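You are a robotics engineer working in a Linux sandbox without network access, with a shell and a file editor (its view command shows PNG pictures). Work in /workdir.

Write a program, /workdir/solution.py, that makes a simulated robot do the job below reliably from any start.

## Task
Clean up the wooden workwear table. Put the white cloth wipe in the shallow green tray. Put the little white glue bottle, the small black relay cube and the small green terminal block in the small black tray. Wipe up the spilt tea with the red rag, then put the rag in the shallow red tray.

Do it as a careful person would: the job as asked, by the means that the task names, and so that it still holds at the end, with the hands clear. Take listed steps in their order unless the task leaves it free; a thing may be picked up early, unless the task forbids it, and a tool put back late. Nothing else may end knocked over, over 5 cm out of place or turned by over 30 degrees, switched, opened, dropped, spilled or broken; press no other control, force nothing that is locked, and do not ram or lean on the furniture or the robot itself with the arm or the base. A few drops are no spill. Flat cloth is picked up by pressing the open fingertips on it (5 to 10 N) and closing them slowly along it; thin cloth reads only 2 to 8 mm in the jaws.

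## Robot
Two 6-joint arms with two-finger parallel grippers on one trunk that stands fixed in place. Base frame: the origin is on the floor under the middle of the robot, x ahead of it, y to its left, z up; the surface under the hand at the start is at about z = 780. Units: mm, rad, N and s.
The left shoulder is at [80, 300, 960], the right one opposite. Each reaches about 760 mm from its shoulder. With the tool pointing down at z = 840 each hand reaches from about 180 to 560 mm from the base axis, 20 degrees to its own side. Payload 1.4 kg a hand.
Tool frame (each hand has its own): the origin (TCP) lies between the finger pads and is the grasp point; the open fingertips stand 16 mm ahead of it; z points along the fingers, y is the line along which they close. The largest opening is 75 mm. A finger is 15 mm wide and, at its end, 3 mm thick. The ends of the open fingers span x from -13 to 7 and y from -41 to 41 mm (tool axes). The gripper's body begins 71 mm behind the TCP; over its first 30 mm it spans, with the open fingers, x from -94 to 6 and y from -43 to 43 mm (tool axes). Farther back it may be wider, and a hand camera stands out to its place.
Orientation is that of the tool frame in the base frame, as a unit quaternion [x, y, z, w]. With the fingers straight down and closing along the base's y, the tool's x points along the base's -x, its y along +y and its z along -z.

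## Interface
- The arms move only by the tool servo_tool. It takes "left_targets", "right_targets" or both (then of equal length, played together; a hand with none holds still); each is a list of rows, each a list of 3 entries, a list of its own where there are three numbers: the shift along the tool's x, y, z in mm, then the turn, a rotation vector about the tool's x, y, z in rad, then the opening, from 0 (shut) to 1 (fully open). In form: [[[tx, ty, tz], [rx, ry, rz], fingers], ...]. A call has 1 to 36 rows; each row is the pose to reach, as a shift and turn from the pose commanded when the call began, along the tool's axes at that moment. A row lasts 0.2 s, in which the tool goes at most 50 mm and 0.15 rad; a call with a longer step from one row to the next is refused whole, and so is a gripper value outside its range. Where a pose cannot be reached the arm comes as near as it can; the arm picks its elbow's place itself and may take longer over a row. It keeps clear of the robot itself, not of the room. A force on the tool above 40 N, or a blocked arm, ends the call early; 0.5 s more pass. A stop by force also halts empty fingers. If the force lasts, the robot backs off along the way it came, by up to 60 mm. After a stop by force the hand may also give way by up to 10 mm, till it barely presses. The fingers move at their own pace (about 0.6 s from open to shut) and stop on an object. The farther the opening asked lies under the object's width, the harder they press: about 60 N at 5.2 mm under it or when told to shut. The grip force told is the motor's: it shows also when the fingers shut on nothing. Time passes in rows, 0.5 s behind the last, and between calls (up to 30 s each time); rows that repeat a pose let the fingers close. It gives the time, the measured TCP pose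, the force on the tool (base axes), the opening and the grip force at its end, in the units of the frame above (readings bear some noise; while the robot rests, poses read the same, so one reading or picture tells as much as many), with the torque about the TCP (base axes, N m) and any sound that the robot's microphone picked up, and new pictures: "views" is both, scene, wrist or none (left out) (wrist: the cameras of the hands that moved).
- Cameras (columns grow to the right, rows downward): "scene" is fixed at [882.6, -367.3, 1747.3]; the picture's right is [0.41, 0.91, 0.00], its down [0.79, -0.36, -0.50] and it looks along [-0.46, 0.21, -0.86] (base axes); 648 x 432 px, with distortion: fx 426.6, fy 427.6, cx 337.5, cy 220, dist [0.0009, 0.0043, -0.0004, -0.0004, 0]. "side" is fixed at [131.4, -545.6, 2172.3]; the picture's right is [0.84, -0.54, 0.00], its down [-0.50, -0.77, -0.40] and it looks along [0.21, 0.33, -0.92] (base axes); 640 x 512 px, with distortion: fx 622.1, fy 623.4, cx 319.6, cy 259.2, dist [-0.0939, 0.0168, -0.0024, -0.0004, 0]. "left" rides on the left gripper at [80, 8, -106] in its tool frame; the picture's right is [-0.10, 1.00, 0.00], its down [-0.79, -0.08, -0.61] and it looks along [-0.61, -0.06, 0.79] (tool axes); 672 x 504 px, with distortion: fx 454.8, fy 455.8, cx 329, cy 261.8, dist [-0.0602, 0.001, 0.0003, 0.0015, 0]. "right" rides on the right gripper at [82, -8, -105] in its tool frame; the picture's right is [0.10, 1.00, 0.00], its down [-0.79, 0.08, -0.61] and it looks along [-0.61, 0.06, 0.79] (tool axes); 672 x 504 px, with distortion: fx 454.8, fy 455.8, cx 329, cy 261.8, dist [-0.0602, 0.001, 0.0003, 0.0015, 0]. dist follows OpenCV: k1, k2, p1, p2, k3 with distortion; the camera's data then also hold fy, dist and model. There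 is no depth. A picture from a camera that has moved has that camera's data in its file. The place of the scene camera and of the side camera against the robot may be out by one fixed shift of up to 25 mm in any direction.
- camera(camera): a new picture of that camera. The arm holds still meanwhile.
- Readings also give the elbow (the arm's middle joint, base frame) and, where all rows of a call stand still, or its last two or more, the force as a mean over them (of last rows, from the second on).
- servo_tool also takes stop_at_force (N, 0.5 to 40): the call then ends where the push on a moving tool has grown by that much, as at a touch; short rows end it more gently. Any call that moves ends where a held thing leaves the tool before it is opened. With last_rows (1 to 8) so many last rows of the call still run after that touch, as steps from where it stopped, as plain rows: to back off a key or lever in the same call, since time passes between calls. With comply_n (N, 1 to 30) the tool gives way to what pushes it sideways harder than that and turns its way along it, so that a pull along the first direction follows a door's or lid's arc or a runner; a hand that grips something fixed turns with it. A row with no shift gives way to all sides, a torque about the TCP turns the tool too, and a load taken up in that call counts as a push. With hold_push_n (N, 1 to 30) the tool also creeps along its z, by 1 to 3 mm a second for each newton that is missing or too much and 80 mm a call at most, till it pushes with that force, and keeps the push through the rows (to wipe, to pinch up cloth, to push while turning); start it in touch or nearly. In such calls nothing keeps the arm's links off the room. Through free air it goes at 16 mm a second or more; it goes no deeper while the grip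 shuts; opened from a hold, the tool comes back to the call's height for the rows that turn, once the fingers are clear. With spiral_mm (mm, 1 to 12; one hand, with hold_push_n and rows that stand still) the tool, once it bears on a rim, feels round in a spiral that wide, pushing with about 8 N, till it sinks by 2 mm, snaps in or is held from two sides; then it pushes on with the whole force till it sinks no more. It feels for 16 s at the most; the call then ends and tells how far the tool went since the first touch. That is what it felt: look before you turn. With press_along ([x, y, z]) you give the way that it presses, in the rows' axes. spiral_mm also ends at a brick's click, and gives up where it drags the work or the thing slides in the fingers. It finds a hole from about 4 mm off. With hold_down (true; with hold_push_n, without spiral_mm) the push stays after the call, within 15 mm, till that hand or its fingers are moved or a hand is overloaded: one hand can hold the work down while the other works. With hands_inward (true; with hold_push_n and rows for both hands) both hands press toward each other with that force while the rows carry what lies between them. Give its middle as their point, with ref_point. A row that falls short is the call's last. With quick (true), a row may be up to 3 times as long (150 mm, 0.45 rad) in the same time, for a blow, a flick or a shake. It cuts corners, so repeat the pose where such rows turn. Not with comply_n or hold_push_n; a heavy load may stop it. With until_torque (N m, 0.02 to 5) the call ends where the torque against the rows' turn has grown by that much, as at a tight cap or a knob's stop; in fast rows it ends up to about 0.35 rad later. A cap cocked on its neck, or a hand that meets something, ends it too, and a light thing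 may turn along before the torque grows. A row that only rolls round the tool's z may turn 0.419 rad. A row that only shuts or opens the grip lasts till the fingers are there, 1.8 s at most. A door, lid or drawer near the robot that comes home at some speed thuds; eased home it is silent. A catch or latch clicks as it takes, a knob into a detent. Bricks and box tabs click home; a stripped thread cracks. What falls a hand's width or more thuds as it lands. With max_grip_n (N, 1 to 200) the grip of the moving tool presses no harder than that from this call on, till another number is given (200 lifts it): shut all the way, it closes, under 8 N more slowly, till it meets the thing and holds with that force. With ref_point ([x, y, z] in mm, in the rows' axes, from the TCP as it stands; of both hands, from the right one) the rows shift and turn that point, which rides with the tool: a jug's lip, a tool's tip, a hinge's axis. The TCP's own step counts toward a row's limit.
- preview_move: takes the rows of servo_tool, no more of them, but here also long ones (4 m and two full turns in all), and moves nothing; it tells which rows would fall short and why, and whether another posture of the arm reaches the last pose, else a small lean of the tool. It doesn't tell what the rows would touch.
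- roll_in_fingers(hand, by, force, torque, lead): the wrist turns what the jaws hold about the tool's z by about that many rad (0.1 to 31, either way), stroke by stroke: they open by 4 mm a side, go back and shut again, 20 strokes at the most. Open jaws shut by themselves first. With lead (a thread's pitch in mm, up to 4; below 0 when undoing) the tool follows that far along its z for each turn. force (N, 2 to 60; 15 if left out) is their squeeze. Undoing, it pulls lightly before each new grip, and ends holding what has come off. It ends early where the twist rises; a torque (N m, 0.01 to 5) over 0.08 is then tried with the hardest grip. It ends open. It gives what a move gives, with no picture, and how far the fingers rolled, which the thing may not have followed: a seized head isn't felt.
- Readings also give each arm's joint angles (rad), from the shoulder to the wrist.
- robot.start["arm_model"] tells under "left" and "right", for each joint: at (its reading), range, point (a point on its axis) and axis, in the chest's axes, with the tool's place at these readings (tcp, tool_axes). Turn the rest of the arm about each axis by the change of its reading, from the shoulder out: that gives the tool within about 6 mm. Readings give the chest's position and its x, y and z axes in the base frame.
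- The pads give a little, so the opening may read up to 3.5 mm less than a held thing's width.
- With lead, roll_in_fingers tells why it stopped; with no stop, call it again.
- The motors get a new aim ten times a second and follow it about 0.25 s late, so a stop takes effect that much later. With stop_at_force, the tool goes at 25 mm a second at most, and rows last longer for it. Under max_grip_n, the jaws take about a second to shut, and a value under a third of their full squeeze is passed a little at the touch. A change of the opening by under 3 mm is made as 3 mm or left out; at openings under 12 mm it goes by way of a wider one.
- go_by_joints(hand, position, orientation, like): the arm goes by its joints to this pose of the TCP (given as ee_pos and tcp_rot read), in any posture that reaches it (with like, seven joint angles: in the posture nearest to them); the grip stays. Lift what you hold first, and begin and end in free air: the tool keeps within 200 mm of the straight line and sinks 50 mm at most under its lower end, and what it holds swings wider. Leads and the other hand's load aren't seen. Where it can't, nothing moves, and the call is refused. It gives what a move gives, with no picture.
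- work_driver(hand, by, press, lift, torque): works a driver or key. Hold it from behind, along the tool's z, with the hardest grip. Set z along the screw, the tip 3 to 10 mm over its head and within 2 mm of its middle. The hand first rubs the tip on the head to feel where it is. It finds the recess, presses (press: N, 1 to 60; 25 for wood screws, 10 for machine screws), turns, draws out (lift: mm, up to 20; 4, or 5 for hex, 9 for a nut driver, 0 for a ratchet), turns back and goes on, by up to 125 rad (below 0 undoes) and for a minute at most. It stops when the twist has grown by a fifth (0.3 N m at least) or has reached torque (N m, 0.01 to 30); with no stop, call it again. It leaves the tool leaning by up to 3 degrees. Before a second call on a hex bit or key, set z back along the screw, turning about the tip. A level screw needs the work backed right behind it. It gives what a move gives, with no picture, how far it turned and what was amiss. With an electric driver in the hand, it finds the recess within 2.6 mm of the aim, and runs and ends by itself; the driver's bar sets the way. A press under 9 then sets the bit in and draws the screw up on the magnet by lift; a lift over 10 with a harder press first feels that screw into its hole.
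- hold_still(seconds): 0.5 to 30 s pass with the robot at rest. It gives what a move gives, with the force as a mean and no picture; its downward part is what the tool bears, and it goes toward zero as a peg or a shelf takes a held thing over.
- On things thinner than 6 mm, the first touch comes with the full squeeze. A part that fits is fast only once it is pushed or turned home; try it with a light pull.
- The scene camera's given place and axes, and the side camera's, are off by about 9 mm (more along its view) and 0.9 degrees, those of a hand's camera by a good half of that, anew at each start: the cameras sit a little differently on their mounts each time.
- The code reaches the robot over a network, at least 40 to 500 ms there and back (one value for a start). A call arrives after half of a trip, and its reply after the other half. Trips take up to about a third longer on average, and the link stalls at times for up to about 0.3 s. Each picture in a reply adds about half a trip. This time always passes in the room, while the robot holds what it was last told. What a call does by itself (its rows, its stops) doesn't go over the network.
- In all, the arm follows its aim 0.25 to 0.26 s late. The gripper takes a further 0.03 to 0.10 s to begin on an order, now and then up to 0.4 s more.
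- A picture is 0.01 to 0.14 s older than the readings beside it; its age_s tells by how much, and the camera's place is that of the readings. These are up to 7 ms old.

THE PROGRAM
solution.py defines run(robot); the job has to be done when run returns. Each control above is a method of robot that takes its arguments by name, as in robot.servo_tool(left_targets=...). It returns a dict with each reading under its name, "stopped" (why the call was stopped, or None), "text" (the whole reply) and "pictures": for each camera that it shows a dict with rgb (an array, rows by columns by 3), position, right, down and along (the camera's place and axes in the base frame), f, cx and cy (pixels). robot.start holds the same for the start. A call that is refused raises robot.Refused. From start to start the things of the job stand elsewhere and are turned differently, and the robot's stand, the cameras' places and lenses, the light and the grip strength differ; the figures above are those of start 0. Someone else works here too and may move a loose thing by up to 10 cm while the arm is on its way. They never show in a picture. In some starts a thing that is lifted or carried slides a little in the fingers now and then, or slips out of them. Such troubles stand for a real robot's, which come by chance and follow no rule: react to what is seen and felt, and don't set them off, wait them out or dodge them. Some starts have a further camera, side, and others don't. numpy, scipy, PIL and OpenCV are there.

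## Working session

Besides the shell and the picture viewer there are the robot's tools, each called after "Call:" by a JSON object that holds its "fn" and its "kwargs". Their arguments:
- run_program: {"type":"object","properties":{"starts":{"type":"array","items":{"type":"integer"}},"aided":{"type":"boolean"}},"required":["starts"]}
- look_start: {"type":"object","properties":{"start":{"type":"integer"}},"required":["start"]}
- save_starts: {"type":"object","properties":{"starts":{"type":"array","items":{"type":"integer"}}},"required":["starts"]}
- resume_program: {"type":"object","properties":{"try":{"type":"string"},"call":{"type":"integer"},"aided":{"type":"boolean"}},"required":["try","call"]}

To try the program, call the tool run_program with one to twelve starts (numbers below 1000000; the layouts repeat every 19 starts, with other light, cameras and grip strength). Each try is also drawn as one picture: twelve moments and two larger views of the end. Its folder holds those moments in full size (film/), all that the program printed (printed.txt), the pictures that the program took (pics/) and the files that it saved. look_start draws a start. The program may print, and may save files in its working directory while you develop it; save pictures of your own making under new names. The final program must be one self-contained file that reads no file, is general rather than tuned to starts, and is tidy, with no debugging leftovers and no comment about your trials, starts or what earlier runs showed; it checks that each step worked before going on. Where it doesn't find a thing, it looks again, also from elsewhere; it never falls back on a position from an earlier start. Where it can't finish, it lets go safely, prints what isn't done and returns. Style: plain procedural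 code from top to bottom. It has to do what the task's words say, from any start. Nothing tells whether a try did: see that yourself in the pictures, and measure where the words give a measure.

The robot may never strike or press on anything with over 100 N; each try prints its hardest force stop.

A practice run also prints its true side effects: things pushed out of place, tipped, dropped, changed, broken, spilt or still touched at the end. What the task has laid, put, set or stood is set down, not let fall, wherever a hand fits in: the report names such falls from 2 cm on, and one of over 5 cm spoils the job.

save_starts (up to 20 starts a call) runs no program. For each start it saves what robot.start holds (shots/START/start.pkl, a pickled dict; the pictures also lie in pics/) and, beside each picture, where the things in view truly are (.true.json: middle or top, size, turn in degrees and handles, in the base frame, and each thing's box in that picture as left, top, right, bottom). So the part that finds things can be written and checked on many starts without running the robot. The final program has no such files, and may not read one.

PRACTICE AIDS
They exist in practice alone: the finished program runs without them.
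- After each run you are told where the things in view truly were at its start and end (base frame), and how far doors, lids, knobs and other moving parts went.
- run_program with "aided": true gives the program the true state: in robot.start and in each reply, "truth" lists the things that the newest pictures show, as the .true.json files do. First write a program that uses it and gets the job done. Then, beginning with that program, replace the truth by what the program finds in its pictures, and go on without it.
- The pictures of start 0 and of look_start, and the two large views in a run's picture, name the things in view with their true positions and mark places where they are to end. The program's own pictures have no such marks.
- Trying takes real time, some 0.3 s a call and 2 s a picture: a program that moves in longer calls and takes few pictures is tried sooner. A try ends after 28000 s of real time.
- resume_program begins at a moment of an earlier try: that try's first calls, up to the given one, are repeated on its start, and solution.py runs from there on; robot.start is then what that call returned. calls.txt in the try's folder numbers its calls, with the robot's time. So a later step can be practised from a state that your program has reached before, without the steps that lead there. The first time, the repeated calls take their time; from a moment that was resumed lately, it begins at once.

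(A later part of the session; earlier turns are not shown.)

```bash
cd /workdir; ls; ls dev dev/src; wc -l dev/src/*; cat dev/src/a_head.py
```

```text
dev
pics
runs
shots
solution.py
start0
dev:
a.png
b.png
calib.pkl
cs.py
data.py
exlib.py
fing.py
hand.png
kin.py
lm.py
m.png
m1.png
m2.py
mont.py
mp.py
o.py
reg.py
scene0.png
scene9.png
side.png
src
t1.py
t2.py
t3.pkl
t3.py
t4.pkl
t4.py
t5.py
t5hand.pkl
t5scene.pkl
t6.py
t7.py
tips.py
truepose.py

dev/src:
a_head.py
b_see.py
c_move.py
d_job.py
  166 dev/src/a_head.py
  341 dev/src/b_see.py
  276 dev/src/c_move.py
  316 dev/src/d_job.py
 1099 total
"""Clean up the workwear table.

The right hand lays the wipe in the green tray and sets the glue bottle, the relay and the terminal block in the
black tray. The left hand mops up the tea with the rag and lays the rag in the red tray.

Lengths are in mm, angles in degrees, and all is in the base frame unless said otherwise. What the program knows
at any moment is kept in one record, w, which is handed to the functions.
"""
import itertools
from types import SimpleNamespace

import cv2
import numpy as np
from scipy.optimize import least_squares
from scipy.spatial.transform import Rotation

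# ---------------------------------------------------------------- the robot and the things

TABLE = 780.0
UP = np.array([0.0, 0.0, 1.0])
FULL_GAP = 75.0
ARM_AXIS = {"left": np.array([60.0, 300.0, 960.0]), "right": np.array([60.0, -300.0, 960.0])}
SHOULDER, UPPER_ARM, FOREARM, WRIST_LINK = 20.0, 264.0, 252.3, 73.8
HAND_CAMERA = np.array([80.0, 0.0, -105.0])  # tool frame
WRIST = np.array([-43.0, 0.0, -167.0])  # where the last two axes cross, tool frame
# A finger's cross-sections from its tip to its root: tool z, least tool x, thickness.
FINGER = np.array([[15, -8, 3], [6, -11, 4], [-5, -20, 8], [-17, -28, 12], [-30, -37, 16], [-43, -47, 20],
                   [-55, -58, 24]], float)

TRAYS = ("black tray", "green tray", "red tray")
PARTS = ("glue bottle", "relay", "terminal block")
COLOUR = {"black tray": "black", "green tray": "tray green", "red tray": "tray red", "glue bottle": "white",
          "relay": "glossy black", "terminal block": "green", "wipe": "white", "rag": "red", "tea": "brown"}
# What has to be found first, for it or its shadow has much the same colour.
RIVALS = {"glue bottle": ("green tray", "wipe"), "relay": TRAYS + ("wipe", "glue bottle"),
          "terminal block": ("green tray",), "rag": ("red tray",), "tea": TRAYS}
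WOOD = np.array([140.0, 110.0, 83.0])  # pictures are balanced so that the table has this colour
TRAY_FLOOR, TRAY_WALL = 3.0, 5.0
GRIP = {"glue bottle": 20, "relay": 30, "terminal block": 30}  # N
PINCH_GAP = 60.0
HANGING = TABLE + 225  # with the hand at this height a cloth hangs clear of the trays
CELL = 2.0
MAP = np.dstack(np.meshgrid(np.arange(180, 900, CELL), np.arange(-760, 760, CELL), indexing="ij"))


def ring(length, width, corner, z, x=0.0):
    """Points round a level rectangle with rounded corners."""
    a = np.radians(np.add.outer([0, 90, 180, 270], [1, 23, 45, 67, 89])).ravel()
    return np.c_[x + np.sign(np.cos(a)) * (length / 2 - corner) + corner * np.cos(a),
                 np.sign(np.sin(a)) * (width / 2 - corner) + corner * np.sin(a), np.full(a.size, z)]


def slab(length, width, corner, bottom, top, x=0.0):
    return np.vstack([ring(length, width, corner, z, x) for z in (bottom, top)])


def turned(*profile):
    """A convex body of revolution, given as (diameter, height) pairs."""
    return np.vstack([ring(d, d, d / 2, z) for d, z in profile])


# Each rigid thing is a list of convex pieces, the main body first, with the middle of its foot at the origin.
# The lowest 2 mm of each are rounded off and never show.
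SHAPE = {
    "black tray": [slab(139.5, 99.5, 9, 0, 40)],
    "green tray": [slab(188.5, 128.5, 9, 0, 22)],
    "red tray": [slab(188.5, 128.5, 9, 0, 22)],
    "glue bottle": [turned((28, 0), (28, 57), (14, 66)), turned((14, 66), (14, 75)), turned((7, 75), (3, 95))],
    "relay": [slab(28, 22, 1.5, 0, 26)],
    "terminal block": [slab(48, 22, 1.5, 0, 12.5), slab(45, 9, 4.5, 12.5, 18)],
}
# The ways in which a part can lie, as turns about x and y from the way it normally stands.
RESTS = {"glue bottle": [(0, 0), (0, 90)], "relay": [(0, 0), (90, 0), (0, 90)],
         "terminal block": [(0, 0), (90, 0), (0, 90)]}


# ---------------------------------------------------------------- geometry

def unit(v):
    return v / np.linalg.norm(v, axis=-1, keepdims=True)


def wrap(angle, period=360.0):
    return (angle + period / 2) % period - period / 2


def spin(yaw):
    c, s = np.cos(np.radians(yaw)), np.sin(np.radians(yaw))
    return np.array([[c, -s, 0.0], [s, c, 0.0], [0.0, 0.0, 1.0]])


def rotation(vector):
    return Rotation.from_rotvec(vector, degrees=True).as_matrix()


def altered(record, **changes):
    return SimpleNamespace(**{**vars(record), **changes})


def on_table(w, point):
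    cell = ((point[:2] - MAP[0, 0]) / CELL).round().astype(int)
    return (cell >= 0).all() and (cell < w.table.shape).all() and w.table[tuple(cell)]


def azimuth(hand, point):
    offset = np.asarray(point)[..., :2] - ARM_AXIS[hand][:2]
    return np.degrees(np.arctan2(offset[..., 1], offset[..., 0]))


def make_thing(name, place, yaw=0.0, rest=(0, 0)):
    """A rigid thing whose main body stands with the middle of its foot at place."""
    lying = Rotation.from_euler("xy", rest, degrees=True).as_matrix()
    pieces = [piece @ lying.T for piece in SHAPE[name]]
    low, high = pieces[0].min(axis=0), pieces[0].max(axis=0)
    foot = np.r_[(low[:2] + high[:2]) / 2, low[2]]
    return SimpleNamespace(name=name, place=np.array(place, float), yaw=yaw, rest=rest, size=high - low,
                           pieces=[np.maximum(piece - foot, (-np.inf, -np.inf, 2.0)) for piece in pieces])


def pieces_of(thing):
    return [piece @ spin(thing.yaw).T + thing.place for piece in thing.pieces]


def overhang(tray, points):
    """How far points lie outside a tray's outline, seen from above; negative inside."""
    local = (np.asarray(points) - tray.place) @ spin(tray.yaw)
    return (abs(local[..., :2]) - tray.size[:2] / 2).max(axis=-1)


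def box_points(xs, ys, zs):
    return np.array(list(itertools.product(xs, ys, zs)), float)


def hand_pieces(hand, gap):
    """The hand as convex pieces in the tool frame: two fingers, body, camera and wrist."""
    fingers = [np.vstack([box_points((7, (7 + x) / 2, x), (s * gap / 2, s * (gap / 2 + thick)), (z,))
                          for z, x, thick in FINGER]) for s in (-1, 1)]
    rack = gap / 2 + 48
    body = np.vstack([box_points(np.linspace(-94, 7, 7), np.linspace(-rack, rack, 9), (-63,)),
                      box_points(np.linspace(-85, -20, 4), (-gap / 2 - 24, -gap / 2, gap / 2, gap / 2 + 24), (-55,)),
                      box_points(np.linspace(-94, 7, 4), (-43, 0, 43), (-101,))])
    side = 8 if hand == "left" else -8
    camera = np.vstack([box_points((68, 84, 100), side + np.array([-16, 0, 16]), (-96, -126)),
                        box_points((20, 35, 50), (-8, 8), (-122,))])
    wrist = box_points((-88, -43, 2), (-45, 0, 45), (-110, -170, -225, -280))
    return fingers + [body, camera, wrist]


def reading(w, hand):
    return np.array(w.reply[hand + "_ee_pos"], float), Rotation.from_quat(w.reply[hand + "_tcp_rot"]).as_matrix()


def gap_of(w, hand):
    return w.reply[hand + "_finger_gap"]


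def droop(w, hand, point):
    """The turn by which the true hand differs from its reading; it swings round with the arm."""
    return rotation(spin(azimuth(hand, point)) @ w.droop[hand])


def hand_pose(w, hand):
    point, axes = reading(w, hand)
    return point, droop(w, hand, point) @ axes
```

```bash
cd /workdir; cat dev/src/b_see.py
```

```text
# ---------------------------------------------------------------- pictures

def to_pixels(view, points):
    """Where points of the room show in a picture."""
    local = (np.asarray(points, float) - view.place) @ view.axes
    flat = local[:, :2] / np.maximum(local[:, 2:], 5.0)
    r2 = np.minimum((flat ** 2).sum(axis=1, keepdims=True), 1.5)
    return flat * (1 + view.dist[0] * r2 + view.dist[1] * r2 ** 2) * view.lens.diagonal()[:2] + view.lens[:2, 2]


def undistort(view, pixels):
    return cv2.undistortPoints(np.array(pixels, float).reshape(-1, 1, 2), view.lens, view.dist)[:, 0]


def to_level(view, pixels, z):
    """Where the rays of these pixels meet the level z; rays that don't fall end far away."""
    rays = np.c_[undistort(view, pixels), np.ones(len(pixels))] @ view.axes.T
    return view.place + rays * (z - view.place[2]) / np.minimum(rays[:, 2:], -1e-3)


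def silhouette(view, pieces):
    mask = np.zeros(view.rgb.shape[:2], np.uint8)
    for piece in pieces:
        if ((piece - view.place) @ view.axes[:, 2]).max() > 5:
            corners = np.clip(to_pixels(view, piece), -5000, 5000).round().astype(np.int32)
            cv2.fillConvexPoly(mask, cv2.convexHull(corners), 1)
    return mask > 0


def morph(mask, operation, radius):
    disc = cv2.getStructuringElement(cv2.MORPH_ELLIPSE, (2 * int(radius) + 1,) * 2)
    return cv2.morphologyEx(mask.astype(np.uint8), operation, disc) > 0


def grow(mask, radius):
    return morph(mask, cv2.MORPH_DILATE, radius)


def blobs(mask, least):
    """The connected regions of a mask with at least so many pixels, the largest first."""
    _, labels, stats, _ = cv2.connectedComponentsWithStats(mask.astype(np.uint8))
    areas = stats[1:, cv2.CC_STAT_AREA]
    return [labels == k + 1 for k in np.argsort(-areas)[:15] if areas[k] >= least]


def pixels_of(mask):
    return np.argwhere(mask)[:, ::-1].astype(float)


def sort_colours(w, camera, rgb):
    """Balance a picture on the table's wood and give a mask for each colour of the job."""
    rgb = cv2.GaussianBlur(rgb.astype(np.float32), (0, 0), 0.7) + 4
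    r, g, b = np.moveaxis(rgb, 2, 0)
    woodlike = (g > 0.6 * r) & (g < 0.9 * r) & (b > 0.55 * g) & (b < 0.93 * g) & (r > 60)
    wood = np.median(rgb[woodlike], axis=0) if woodlike.sum() > 2000 else WOOD
    cast = w.cast.setdefault(camera, wood / WOOD * WOOD[1] / wood[1])
    rgb = rgb / cast * WOOD[1] / wood[1]
    red, blue, light = np.log(rgb[..., 0] / rgb[..., 1]), np.log(rgb[..., 2] / rgb[..., 1]), rgb.max(axis=2)
    warm = red - blue
    grey = (red > -0.08) & (abs(warm) < 0.2)
    dark = (light < 48) & (red > -0.3) & (red < 0.6)
    return {
        "wood": (red > 0.05) & (red < 0.5) & (warm > 0.2) & (light > 55),
        "white": grey & (light > 105),
        "black": dark | (grey & (light < 105)),
        "glossy black": dark | grey,
        "green": (red < -0.15) & (blue < 0.05) & (light > 25),
        "tray green": (red < -0.15) & (blue < 0.42 * red - 0.2) & (light > 25),
        "red": (red > 0.52) & (blue > -0.4) & (light > 45),
        "tray red": grow((red > 1.08) & (light > 40), 2) & (red > 0.6),
        "brown": (red > 0.25) & (red < 0.6) & (blue < -0.43) & (light > 60),
    }


def find_fingertips(w, hand, view):
    """Tell from the open fingertips in its picture how far a hand's camera sits from where it is said to."""
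    gap, (point, axes) = gap_of(w, hand), hand_pose(w, hand)
    tips = np.array([[7, -gap / 2 - 1.35, 14], [7, gap / 2 + 1.35, 14]]) @ axes.T + point
    dark = np.any(blobs(morph(view.masks["black"], cv2.MORPH_OPEN, 1), 5000) or [view.masks["black"]], axis=0)
    seen = []
    for u, v in to_pixels(view, tips).astype(int):
        corner = np.array([u - 60, v - 70])
        near = pixels_of(dark[v - 70:v + 70, u - 60:u + 60]) + corner
        top = near[near[:, 1] < near[:, 1].min(initial=1e9) + 5]
        if len(top) == 0 or top[0, 1] == corner[1] or np.ptp(top[:, 0]) > 16:
            return
        seen.append((top[:, 0].mean(), top[0, 1] - 0.5))
    fit = least_squares(lambda shift: (to_pixels(view, tips - axes @ shift) - seen).ravel(), np.zeros(3))
    if np.linalg.norm(fit.x) < 18 and abs(fit.fun).max() < 4:
        w.mount[hand].append(fit.x)


def make_view(w, camera, picture):
    """A picture with its colour masks, its corrected place, and a mask of what the robot itself hides."""
    view = SimpleNamespace(
        camera=camera, rgb=picture["rgb"], masks=sort_colours(w, camera, picture["rgb"]),
        sightings={}, taken={}, place=np.array(picture["position"], float),
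        axes=np.column_stack([picture["right"], picture["down"], picture["along"]]),
        lens=np.array([[picture["f"], 0, picture["cx"]], [0, picture.get("fy", picture["f"]), picture["cy"]],
                       [0, 0, 1]], float),
        dist=np.array(picture.get("dist", np.zeros(5)), float))
    if camera in ARM_AXIS:
        view.pivot, axes = hand_pose(w, camera)
        turn = droop(w, camera, view.pivot)
        view.place, view.axes = view.pivot + turn @ (view.place - view.pivot), turn @ view.axes
        if gap_of(w, camera) > FULL_GAP - 3:
            find_fingertips(w, camera, view)
        view.place = view.place + axes @ np.median(w.mount[camera] or [np.zeros(3)], axis=0)
        view.slack = np.array([0.1, 0.1, 4, 2, 2, 0.01])
    else:
        shift, turn = w.correction[camera]
        view.pivot = view.place = view.place + shift
        view.axes = turn @ view.axes
        view.slack = np.array([0.01, 0.01, 10, 0.01, 0.01, 0.01])
    view.hidden = np.zeros(view.rgb.shape[:2], bool)
    for hand in ARM_AXIS:
        point, axes = hand_pose(w, hand)
        pieces = [piece @ axes.T + point for piece in hand_pieces(hand, gap_of(w, hand))]
        if hand == camera:
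            view.hidden |= grow(silhouette(view, pieces[:3]), 8 if w.mount[hand] else 30)
        else:
            elbow = box_points(*[(c - 45, c + 45) for c in w.reply[hand + "_elbow"]])
            forearm = np.vstack([elbow, pieces[4][3::4]])
            view.hidden |= grow(silhouette(view, pieces + [forearm]), 4)
    return view


def look(w, camera):
    return make_view(w, camera, w.robot.camera(camera=camera)["pictures"][camera])


# ---------------------------------------------------------------- finding rigid things

def edge_points(view, region, usable):
    """Points on the outer edge of a region, moved to where the colour changes fastest, without distortion."""
    contours, _ = cv2.findContours(region.astype(np.uint8), cv2.RETR_EXTERNAL, cv2.CHAIN_APPROX_NONE)
    pixels = np.vstack([np.zeros((0, 1, 2), int), *contours])[:, 0]
    pixels = pixels[usable[pixels[:, 1], pixels[:, 0]]]
    if len(pixels) < 12:
        return None
    u, v = pixels[::len(pixels) // 200 + 1].T
    soft = cv2.GaussianBlur(region.astype(np.float32), (0, 0), 1.5)
    outward = -unit(np.stack([g[v, u] for g in np.gradient(soft)[::-1]], axis=1) + 1e-9)
    steps = np.arange(-2.25, 3.3, 0.5)
    probes = np.c_[u, v][:, None] + outward[:, None] * steps[:, None]
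    colours = cv2.remap(view.rgb.astype(np.float32) ** 2, probes.astype(np.float32), None, cv2.INTER_LINEAR)
    change = (np.diff(colours, axis=1).astype(float) ** 2).sum(axis=2) ** 2 + 1e-9
    return undistort(view, np.c_[u, v] + outward * (change @ (steps[1:] - 0.25) / change.sum(axis=1))[:, None])


def nudged(view, nudge):
    """The view with its camera shifted and turned about its pivot."""
    turn = rotation(nudge[3:])
    return altered(view, place=view.pivot + turn @ (view.place - view.pivot) + nudge[:3], axes=turn @ view.axes)


def edge_misfit(view, thing, edge):
    """Pixels by which edge points lie outside a thing's outline."""
    misfit = np.full(len(edge), np.inf)
    for piece in pieces_of(thing):
        local = (piece - view.place) @ view.axes
        flat = local[:, :2] / np.maximum(local[:, 2:], 5.0)
        hull = flat[cv2.convexHull(flat.astype(np.float32), returnPoints=False)[:, 0]]
        normals = unit((np.roll(hull, -1, axis=0) - hull)[:, ::-1] * (1, -1) + 1e-12)
        misfit = np.minimum(misfit, (edge @ normals.T - (hull * normals).sum(axis=1)).max(axis=1))
    return misfit * view.lens[0, 0]


def adjust(sightings, things, scales):
    """Fit things (x, y, yaw) and cameras (within their slack) to sightings: (view, name, edge points).

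    Edge points that miss by more than a scale, in pixels, count ever less. Gives the fitted things by name, the
    nudge for each camera and the misfits of the edge points.
    """
    views = {view.camera: view for view, _, _ in sightings}
    slack = np.concatenate([view.slack for view in views.values()] + [(60.0, 60.0, 90.0)] * len(things))

    def unpack(x):
        nudges, moves = np.split(x * slack, [6 * len(views)])
        fitted = {t.name: altered(t, place=t.place + (dx, dy, 0), yaw=t.yaw + turn)
                  for t, (dx, dy, turn) in zip(things, moves.reshape(-1, 3))}
        return fitted, dict(zip(views, nudges.reshape(-1, 6)))

    def misfits(x):
        fitted, nudges = unpack(x)
        return np.concatenate([edge_misfit(nudged(view, nudges[view.camera]), fitted[name], edge)
                               for view, name, edge in sightings])

    x = np.zeros(len(slack))
    for scale in scales:
        miss = misfits(x)
        slopes = np.array([misfits(x + 1e-3 * step) - miss for step in np.eye(len(x))]) * 1e3
        weighted = slopes * 0.15 / (1 + (miss / scale) ** 2) / scale ** 2
        x -= np.linalg.solve(weighted @ slopes.T + np.eye(len(x)), weighted @ miss + x)
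    return *unpack(x), misfits(x)


def blind_spots(w, view, name):
    """The part of a picture in which a thing can't be told from the robot or from another of its colour."""
    mask = view.hidden.copy()
    mask[:3] = mask[-3:] = mask[:, :3] = mask[:, -3:] = True
    for rival in RIVALS.get(name, ()):
        mask |= view.taken.get(rival, False)
    return mask


def fit_outline(view, name, middle, known, edge, fine):
    """The pose in which a thing near middle explains the edge points best, the camera's nudge, and those points."""
    guesses = [(known, -0.15)] if known else []
    for rest in RESTS.get(name, [(0, 0)]):
        yaws = range(0, 180, 30) if name != "glue bottle" else range(0, 360, 45) if any(rest) else [0]
        guesses += [(make_thing(name, middle, yaw, rest), 0.25 * any(rest)) for yaw in yaws]
    tries = []
    for guess, doubt in guesses:
        fitted, _, miss = adjust([(view, name, edge)], [guess], fine * np.array([12, 8, 5, 3, 2, 2]))
        tries.append((np.log1p((miss / fine) ** 2).mean() + doubt, fitted[name]))
    guess = min(tries, key=lambda t: t[0])[1]
    fitted, nudges, miss = adjust([(view, name, edge)], [guess], fine * np.array([2, 2, 1, 1, 1, 1]))
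    return fitted[name], nudges[view.camera], edge[abs(miss) < 3 * fine]


def sight_rigid(w, view, name, level=TABLE):
    """Find a tray or a part in a picture by its colour and outline; None if it doesn't show well enough."""
    blind = blind_spots(w, view, name)
    mask = morph(morph(view.masks[COLOUR[name]] & ~blind, cv2.MORPH_OPEN, 1), cv2.MORPH_CLOSE, 1)
    beside_wood = grow(morph(view.masks["wood"], cv2.MORPH_OPEN, 1), 3)
    usable = ~grow(blind, 2) & (beside_wood if name in TRAYS else True)
    sightings = []
    for region in blobs(mask, 25):
        known = w.things.get(name)
        if known and (region & silhouette(view, pieces_of(known))).sum() > 0.4 * region.sum():
            middle = known.place
        else:
            known, height = None, SHAPE[name][0][:, 2].max()
            middle = np.r_[to_level(view, [pixels_of(region).mean(axis=0)], level + height / 2)[0, :2], level]
        if not on_table(w, middle):
            continue
        expected = silhouette(view, pieces_of(make_thing(name, middle))).sum()
        black = (region & view.masks["black"]).sum() / region.sum()
        if not 0.15 < region.sum() / max(expected, 1) < 2.5 or (name == "relay" and black < 0.12):
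            continue
        edge = edge_points(view, region, usable)
        if edge is None:
            continue
        fine = max(0.7, 0.6 * view.lens[0, 0] / np.linalg.norm(middle - view.place))
        thing, nudge, edge = fit_outline(view, name, middle, known, edge, fine)
        fitted_view = nudged(view, nudge)
        shape = silhouette(fitted_view, pieces_of(thing))
        corners = to_pixels(fitted_view, np.vstack(pieces_of(thing))).astype(np.float32)
        core = morph(shape, cv2.MORPH_ERODE, 1)
        matched = shape & ~core & usable & grow(region, 2 * fine + 1) & grow(~region & ~shape, 2 * fine + 1)
        shown = matched.sum() / cv2.arcLength(cv2.convexHull(corners), True) / 0.9
        solid = 1 - (core & view.masks["wood"] & ~blind).sum() / max((core & ~blind).sum(), 1)
        inside = (region & grow(shape, 2 * fine)).sum() / region.sum()
        free = all(overhang(w.things[t], thing.place) > 5 for t in TRAYS if t in w.things and name in PARTS)
        on_wood = level > TABLE or (free and (matched & beside_wood).sum() > 0.15 * matched.sum())
        if on_wood and shown > (0.25 if name in TRAYS else 0.4) and solid > 0.65 and inside > 0.75:
            sightings.append(SimpleNamespace(thing=thing, nudge=nudge, edge=edge, area=grow(shape, 2 * fine),
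                                             score=shown * solid * inside))
    return max(sightings, key=lambda s: s.score, default=None)


# ---------------------------------------------------------------- finding cloth and tea

def from_above(view, mask, z):
    """A mask of a picture laid onto the map's grid, as if all that it shows lay at the level z."""
    points = np.c_[MAP.reshape(-1, 2), np.full(MAP[..., 0].size, z)]
    pixels = to_pixels(view, points).reshape(MAP.shape).astype(np.float32)
    return cv2.remap(mask.astype(np.uint8), pixels, None, cv2.INTER_NEAREST) > 0


def sight_flat(w, view, name):
    """Find a cloth or the tea in a picture as a patch on the table; None if it doesn't show."""
    blind = blind_spots(w, view, name)
    mask = view.masks[COLOUR[name]] & ~blind
    thinnest, least = {"wipe": (36, 3500), "rag": (30, 6000), "tea": (20, 900)}[name]
    top = morph(from_above(view, mask, TABLE + 2) & w.table, cv2.MORPH_CLOSE, 7 if name == "tea" else 3)
    wood, seen = from_above(view, view.masks["wood"], TABLE + 2), from_above(view, ~blind, TABLE + 2)
    for patch in blobs(morph(top, cv2.MORPH_OPEN, thinnest / 2 / CELL), least / CELL ** 2):
        around = grow(patch, 8) & ~grow(patch, 4)
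        if (around & wood).sum() < 0.4 * (around & seen).sum():
            continue
        points = MAP[patch]
        _, (length, width), yaw = cv2.minAreaRect(points.astype(np.float32))
        thing = SimpleNamespace(name=name, place=np.r_[points.mean(axis=0), TABLE], patch=patch,
                                yaw=yaw + 90 * (width > length), size=np.r_[sorted((length, width))[::-1], 5.0])
        area = np.zeros(mask.shape, np.uint8)
        contours, _ = cv2.findContours(grow(patch, 3).astype(np.uint8), cv2.RETR_EXTERNAL, cv2.CHAIN_APPROX_NONE)
        rim = MAP[contours[0][:, 0, 1], contours[0][:, 0, 0]]
        cv2.fillPoly(area, [to_pixels(view, np.c_[rim, np.full(len(rim), TABLE + 2)]).round().astype(np.int32)], 1)
        return SimpleNamespace(thing=thing, area=area > 0, score=(around & seen).sum() / around.sum())
    return None


def sight(w, view, name):
    """Find a thing in a picture, after those that it could be mistaken for."""
    if name not in view.sightings:
        for rival in RIVALS.get(name, ()):
            sight(w, view, rival)
        found = view.sightings[name] = (sight_rigid if name in SHAPE else sight_flat)(w, view, name)
        if found:
            view.taken[name] = found.area
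        elif name in TRAYS and name in w.things:
            view.taken[name] = grow(silhouette(view, pieces_of(w.things[name])), 4)
    return view.sightings[name]


def calibrate(w, pictures):
    """Correct the fixed cameras' places and the hands' droop so that all pictures agree on where the trays are."""
    views = [make_view(w, camera, picture) for camera, picture in pictures.items()]
    sightings, things = [], []
    for name in TRAYS:
        seen = [(view, sight(w, view, name)) for view in views if sight(w, view, name)]
        if seen:
            things.append(max((found for _, found in seen), key=lambda found: found.score).thing)
            sightings += [(view, name, found.edge) for view, found in seen
                          if np.linalg.norm(found.thing.place - things[-1].place) < 90]
    if not sightings:
        return set()
    for view in views:
        view.slack = np.array([2, 2, 3, 3, 3, 2.5] if view.camera in ARM_AXIS else [15, 15, 18, 0.8, 0.8, 0.8])
    things, nudges, _ = adjust(sightings, things, [60, 40, 20, 10, 5, 3, 2, 1, 1, 1, 1, 1])
    for camera, nudge in nudges.items():
        if camera in ARM_AXIS:
            w.droop[camera] = w.droop[camera] + nudge[3:] @ spin(azimuth(camera, reading(w, camera)[0]))
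        else:
            shift, turn = w.correction[camera]
            w.correction[camera] = shift + nudge[:3], rotation(nudge[3:]) @ turn
    w.things.update(things)
    return set(nudges)


def outline_table(w, view):
    """Strike from the map what a fixed camera shows to lie beyond the table's edges."""
    wood = blobs(morph(from_above(view, view.masks["wood"], TABLE), cv2.MORPH_OPEN, 4), 10000)
    if wood:
        corners = cv2.boxPoints(cv2.minAreaRect(pixels_of(np.any(wood, axis=0)).astype(np.float32)))
        top = cv2.fillConvexPoly(np.zeros(w.table.shape, np.uint8), corners.round().astype(np.int32), 1)
        w.table &= grow(top, 4) | ~from_above(view, np.ones(view.rgb.shape[:2], bool), TABLE)
```

```bash
cd /workdir; cat dev/src/c_move.py
```

```text
# ---------------------------------------------------------------- reach and clearance

def attitude(heading, pitch=0.0, side=0.0):
    """Tool axes with the fingers down and the camera behind; pitch swings the fingertips toward the heading."""
    angles = np.stack(np.broadcast_arrays(heading, -np.asarray(pitch), side), axis=-1)
    return Rotation.from_euler("ZYX", angles, degrees=True).as_matrix() * (-1, 1, -1)


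def combinations(*values):
    return np.array(list(itertools.product(*values)), float).T


def spare_reach(w, hand, points, axes):
    """By how much poses stay within the arm's limits: mm of stretch or degrees of a joint, whichever is least."""
    axes = droop(w, hand, points.reshape(-1, 3).mean(axis=0)).T @ axes
    wrist = points + axes @ WRIST - ARM_AXIS[hand]
    outward = unit(wrist * (1, 1, 0))
    lean = np.arctan2((axes[..., 2] * outward).sum(axis=-1), -axes[..., 2, 2])
    ahead = np.linalg.norm(wrist[..., :2], axis=-1) - SHOULDER - WRIST_LINK * np.sin(lean)
    above = wrist[..., 2] + WRIST_LINK * np.cos(lean)
    stretch = np.hypot(ahead, above)
    forearm = np.arctan2(above, ahead) - np.arccos(
        np.clip((stretch ** 2 + FOREARM ** 2 - UPPER_ARM ** 2) / (2 * stretch * FOREARM), -1, 1))
    across = outward * np.cos(lean)[..., None] + UP * np.sin(lean)[..., None]
    roll = np.arccos(np.clip(-(axes[..., 0] * across).sum(axis=-1), -1, 1))
    return np.min([502 - stretch, stretch - 125, 8 - np.degrees(forearm - lean), 113 - np.degrees(roll)], axis=0)


def lean_to_reach(w, hand, points, axes):
    """The same poses, each leaned outward by as little as brings it within reach."""
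    leans = np.arange(0.0, 50.0)
    hinges = np.cross(unit((points - ARM_AXIS[hand]) * (1, 1, 0)), UP)
    turns = rotation((hinges[:, None] * leans[:, None]).reshape(-1, 3)).reshape(len(points), -1, 3, 3)
    leaned = turns @ axes[:, None]
    spare = spare_reach(w, hand, points[:, None], leaned)
    return leaned[np.arange(len(points)), (np.minimum(spare, 0) - 0.1 * leans).argmax(axis=1)]


def obstacles(w, skip=()):
    """What a hand must keep clear of, as upright boxes: (middle, yaw, half sizes, top)."""
    boxes = [(np.array([60.0, 0.0]), 0.0, np.array([120.0, 450.0]), 878.0)]  # the shelf that bears the arms
    boxes += [(axis[:2], 0.0, np.array([55.0, 55.0]), 1050.0) for axis in ARM_AXIS.values()]
    for name, thing in w.things.items():
        if name in skip or name not in SHAPE:
            continue
        spans = [(piece.min(axis=0), piece.max(axis=0)) for piece in thing.pieces]
        if name == "black tray":
            low, high = spans[0]
            wall = TRAY_WALL * np.eye(3)
            spans = [(low, np.where(wall[k], low + wall[k], high)) for k in (0, 1)]
            spans += [(np.where(wall[k], high - wall[k], low), high) for k in (0, 1)]
        for low, high in spans:
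            middle = thing.place + spin(thing.yaw) @ (low + high) / 2
            boxes.append((middle[:2], thing.yaw, (high - low)[:2] / 2, thing.place[2] + high[2]))
    return boxes


def clearance(w, hand, points, axes, gap, skip=(), load=None):
    """For each pose, the least distance of the hand and its load from obstacles, and of its body from the table."""
    pieces = hand_pieces(hand, gap)
    shell = np.vstack(pieces[2:] + pieces[:2] + ([load.points] if load else []))
    x, y, z = np.einsum("nij,kj->ink", axes, shell).astype(np.float32) + points.T[..., None].astype(np.float32)
    least = z[:, :sum(map(len, pieces[2:]))].min(axis=1) - TABLE
    for middle, yaw, half, top in obstacles(w, skip):
        c, s = map(float, spin(yaw)[:2, 0])
        dx, dy = x - float(middle[0]), y - float(middle[1])
        out = np.array([abs(c * dx + s * dy) - float(half[0]), abs(c * dy - s * dx) - float(half[1]), z - float(top)])
        distance = np.sqrt((np.maximum(out, 0) ** 2).sum(axis=0)) + np.minimum(out.max(axis=0), 0)
        least = np.minimum(least, distance.min(axis=1))
    return least


def merit(w, hand, points, axes, gap, enough, skip=(), load=None):
    """How good poses are: clearance up to enough, less a charge for being near or past the limits of reach."""
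    spare = spare_reach(w, hand, points, axes)
    score = np.where(spare < 0, 3 * spare - 30, 0.25 * np.minimum(spare, 12) - 3)
    near = spare > min(0, spare.max() - 5)
    score[~near] -= 100
    for part in np.array_split(np.flatnonzero(near), near.sum() // 500 + 1):
        score[part] += np.minimum(clearance(w, hand, points[part], axes[part], gap, skip, load), enough)
    return score


# ---------------------------------------------------------------- moving

def leg(w, hand, start, goal):
    """Closely spaced poses within reach from one pose to another, swinging round the arm's axis."""
    ends = []
    for point, axes in (start, goal):
        heading = azimuth(hand, point)
        angles = Rotation.from_matrix(spin(-heading) @ axes * (-1, 1, -1)).as_euler("ZYX", degrees=True)
        ends.append(np.r_[heading, np.linalg.norm((point - ARM_AXIS[hand])[:2]), point[2], angles])
    count = 2 + int(max(np.linalg.norm(goal[0] - start[0]) / 4, abs(ends[1] - ends[0])[[0, 3, 4, 5]].sum() / 1.5))
    heading, radius, z, roll, pitch, side = np.linspace(*ends, count).T
    points = np.c_[ARM_AXIS[hand][:2] + radius[:, None] * np.c_[np.cos(np.radians(heading)),
                                                                np.sin(np.radians(heading))], z]
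    return points, lean_to_reach(w, hand, points, attitude(heading + roll, -pitch, side))


def send(w, hand, rows, **options):
    """One call of the servo. Raises RuntimeError if the load is lost or the hand is stopped unasked."""
    w.reply = w.robot.servo_tool(**{hand + "_targets": rows}, **options)
    load = w.load[hand]
    if load and gap_of(w, hand) < load.least_gap:
        w.load[hand] = None
        raise RuntimeError("it slipped out of the fingers")
    if w.reply["stopped"] and "stop_at_force" not in options:
        raise RuntimeError(f"the hand was stopped ({w.reply['stopped']})")


def follow(w, hand, points, axes, step=30.0, **options):
    """Take the hand through closely spaced poses. Rows count from where it is read to be, which takes up its sag."""
    picks = [0]
    for k in range(1, len(points) - 1):
        turn = Rotation.from_matrix(axes[picks[-1]].T @ axes[k + 1]).magnitude()
        if turn > 0.1 or np.linalg.norm(points[k + 1] - points[picks[-1]]) > step:
            picks.append(k)
    picks = picks[1:] + [len(points) - 1]
    for chunk in np.array_split(picks, len(picks) // 28 + 1):
        here, turned_now = reading(w, hand)
        rows = [np.r_[(points[k] - here) @ turned_now,
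                      Rotation.from_matrix(turned_now.T @ droop(w, hand, points[k]).T @ axes[k]).as_rotvec()]
                for k in chunk]
        first = int(max(np.linalg.norm(rows[0][:3]) / 45, np.linalg.norm(rows[0][3:]) / 0.14)) + 1
        rows = [rows[0] * k / first for k in range(1, first)] + rows
        send(w, hand, [[row[:3].tolist(), row[3:].tolist(), w.opening[hand]] for row in rows], **options)
        if w.reply["stopped"]:
            return


def go(w, hand, point, axes=None, **options):
    """Go directly to a pose nearby."""
    start = hand_pose(w, hand)
    goal = np.array(point, float), start[1] if axes is None else axes
    follow(w, hand, *leg(w, hand, start, goal), **options)


def settle(w, hand, point, axes, within, **options):
    """Go to a pose and make up for what the joints' friction leaves; tells whether the hand got there."""
    for _ in range(4):
        if np.linalg.norm(reading(w, hand)[0] - point) < within:
            return True
        go(w, hand, point, axes, **options)
    return np.linalg.norm(reading(w, hand)[0] - point) < within


def rise(w, hand, z, **options):
    point, axes = hand_pose(w, hand)
    for _ in range(3):
        if reading(w, hand)[0][2] < z - 10:
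            go(w, hand, (*point[:2], z), axes, **options)


def travel(w, hand, point, axes):
    """Go to a pose anywhere: up as far as is needed to pass over everything, across, and down."""
    start, goal = hand_pose(w, hand), (np.array(point, float), axes)
    load, routes = w.load[hand], []
    for z in np.arange(min(start[0][2], goal[0][2]), 1041.0, 15.0).tolist() or [1040.0]:
        over = [(np.r_[p[:2], max(p[2], z)], a) for p, a in (start, goal)]
        points, turns = leg(w, hand, *over)
        rigid = load if load and load.name in SHAPE else None
        room = clearance(w, hand, points, turns, max(gap_of(w, hand), FULL_GAP * w.opening[hand]),
                         [load.name] if load else [], rigid).min()
        routes.append((min(room, 28) - 0.02 * z, over))
        if room > 28:
            break
    corners = [start, *max(routes, key=lambda route: route[0])[1], goal]
    legs = [leg(w, hand, a, b) for a, b in zip(corners, corners[1:])]
    follow(w, hand, *(np.concatenate(part) for part in zip(*legs)))


def set_fingers(w, hand, gap, rows=1, **options):
    """Open or shut the fingers where the hand stands, evenly over so many rows."""
    openings = np.linspace(gap_of(w, hand), gap, rows + 1)[1:].clip(0, FULL_GAP) / FULL_GAP
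    w.opening[hand] = float(openings[-1])
    if gap > 0:
        w.load[hand] = None
    send(w, hand, [[[0, 0, 0], [0, 0, 0], float(o)] for o in (*openings, openings[-1])], **options)


def touch_down(w, hand, point, axes, force):
    """Lower the hand till it meets something at about the height of point; tells how far above that it came to rest."""
    stalls = 0
    for _ in range(8):
        before = reading(w, hand)[0][2]
        go(w, hand, (*point[:2], min(before - 6, point[2] - 3)), axes, step=5, stop_at_force=force)
        z = reading(w, hand)[0][2]
        stalls = stalls + 1 if before - z < 1.5 else 0
        if (abs(z - point[2]) < 6 and (w.reply["stopped"] or stalls)) or stalls == 2 or z < point[2] - 14:
            break
    return z - point[2]


def park(w, hand):
    """Bring an empty hand up and to its own side, where it hides nothing."""
    heading = 35.0 * np.sign(ARM_AXIS[hand][1])
    point = ARM_AXIS[hand] + spin(heading) @ (240.0, 0.0, 45.0)
    if np.linalg.norm(reading(w, hand)[0] - point) > 30:
        travel(w, hand, point, attitude(heading))


# ---------------------------------------------------------------- looking for things

def note(w, thing):
    """Enter a thing's pose; what lies in the black tray goes where the tray goes."""
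    old = w.things.get(thing.name)
    if old and thing.name == "black tray":
        turn = wrap(thing.yaw - old.yaw, 180)
        for part in [w.things[name] for name in PARTS if name in w.things and w.things[name].place[2] > TABLE]:
            part.place, part.yaw = thing.place + spin(turn) @ (part.place - old.place), part.yaw + turn
    w.things[thing.name] = thing


def survey(w, names, cameras=("scene",), pictures=None):
    """Look with fixed cameras; a thing's entry changes only if it is new or has moved. Gives the names seen."""
    seen = set()
    for camera in [c for c in cameras if c in w.correction]:
        if seen >= set(names):
            break
        view = make_view(w, camera, pictures[camera]) if pictures else look(w, camera)
        for name in [n for n in names if n not in seen]:
            found = sight(w, view, name)
            if not found or found.score < (0.33 if name in SHAPE else 0.6):
                continue
            seen.add(name)
            last = w.last_seen.get((camera, name), w.things.get(name))
            if not last or np.linalg.norm(found.thing.place - last.place) > 12:
                note(w, found.thing)
            w.last_seen[camera, name] = found.thing
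    return seen


def look_at(w, hand, spot, distance, bearing=(26.0, 0.0)):
    """Take a picture with a hand's camera that shows a spot from this far and so many degrees off the fingers' line."""
    roll, pitch = combinations(range(-90, 91, 15), range(0, 50, 5))
    axes = attitude(azimuth(hand, spot) + roll, pitch)
    ray = unit(np.r_[-np.tan(np.radians(bearing[0])), np.tan(np.radians(bearing[1])), 1])
    points = spot - axes @ (HAND_CAMERA + distance * ray)
    load = w.load[hand]
    score = merit(w, hand, points, axes, FULL_GAP, 35, [load.name] if load else [], load)
    best = np.argmax(score - 0.05 * abs(roll) - 0.1 * abs(pitch - (load.pitch if load else 0)))
    if not load:
        w.opening[hand] = 1.0
    travel(w, hand, points[best], axes[best])
    return look(w, hand)


def places_to_look(w, hand, name):
    """Where a thing was last seen; then where each fixed camera sees it, with the hand away; then the whole table."""
    if name in w.things:
        yield w.things[name].place
    park(w, hand)
    for camera in w.correction:
        found = sight(w, look(w, camera), name)
        if found:
            yield found.thing.place
    side = np.sign(ARM_AXIS[hand][1])
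    for x, y in ((340, 480), (500, 480), (660, 450), (660, 200), (500, 200), (340, 200), (420, -30), (600, -30)):
        yield np.array([x, side * y, TABLE])


def locate(w, hand, name):
    """Find a thing and measure it with an empty hand's camera; None if it is nowhere to be seen."""
    distance = {"rag": 400, "wipe": 350, "glue bottle": 330}.get(name, 340 if name in TRAYS else 290)
    for spot in places_to_look(w, hand, name):
        for _ in range(3):
            found = sight(w, look_at(w, hand, spot, distance), name)
            if not found:
                break
            if np.linalg.norm(found.thing.place - spot) < 45 and found.score > (0.3 if name in TRAYS else 0.5):
                note(w, altered(found.thing, close=True))
                return w.things[name]
            spot = found.thing.place
    return None
```

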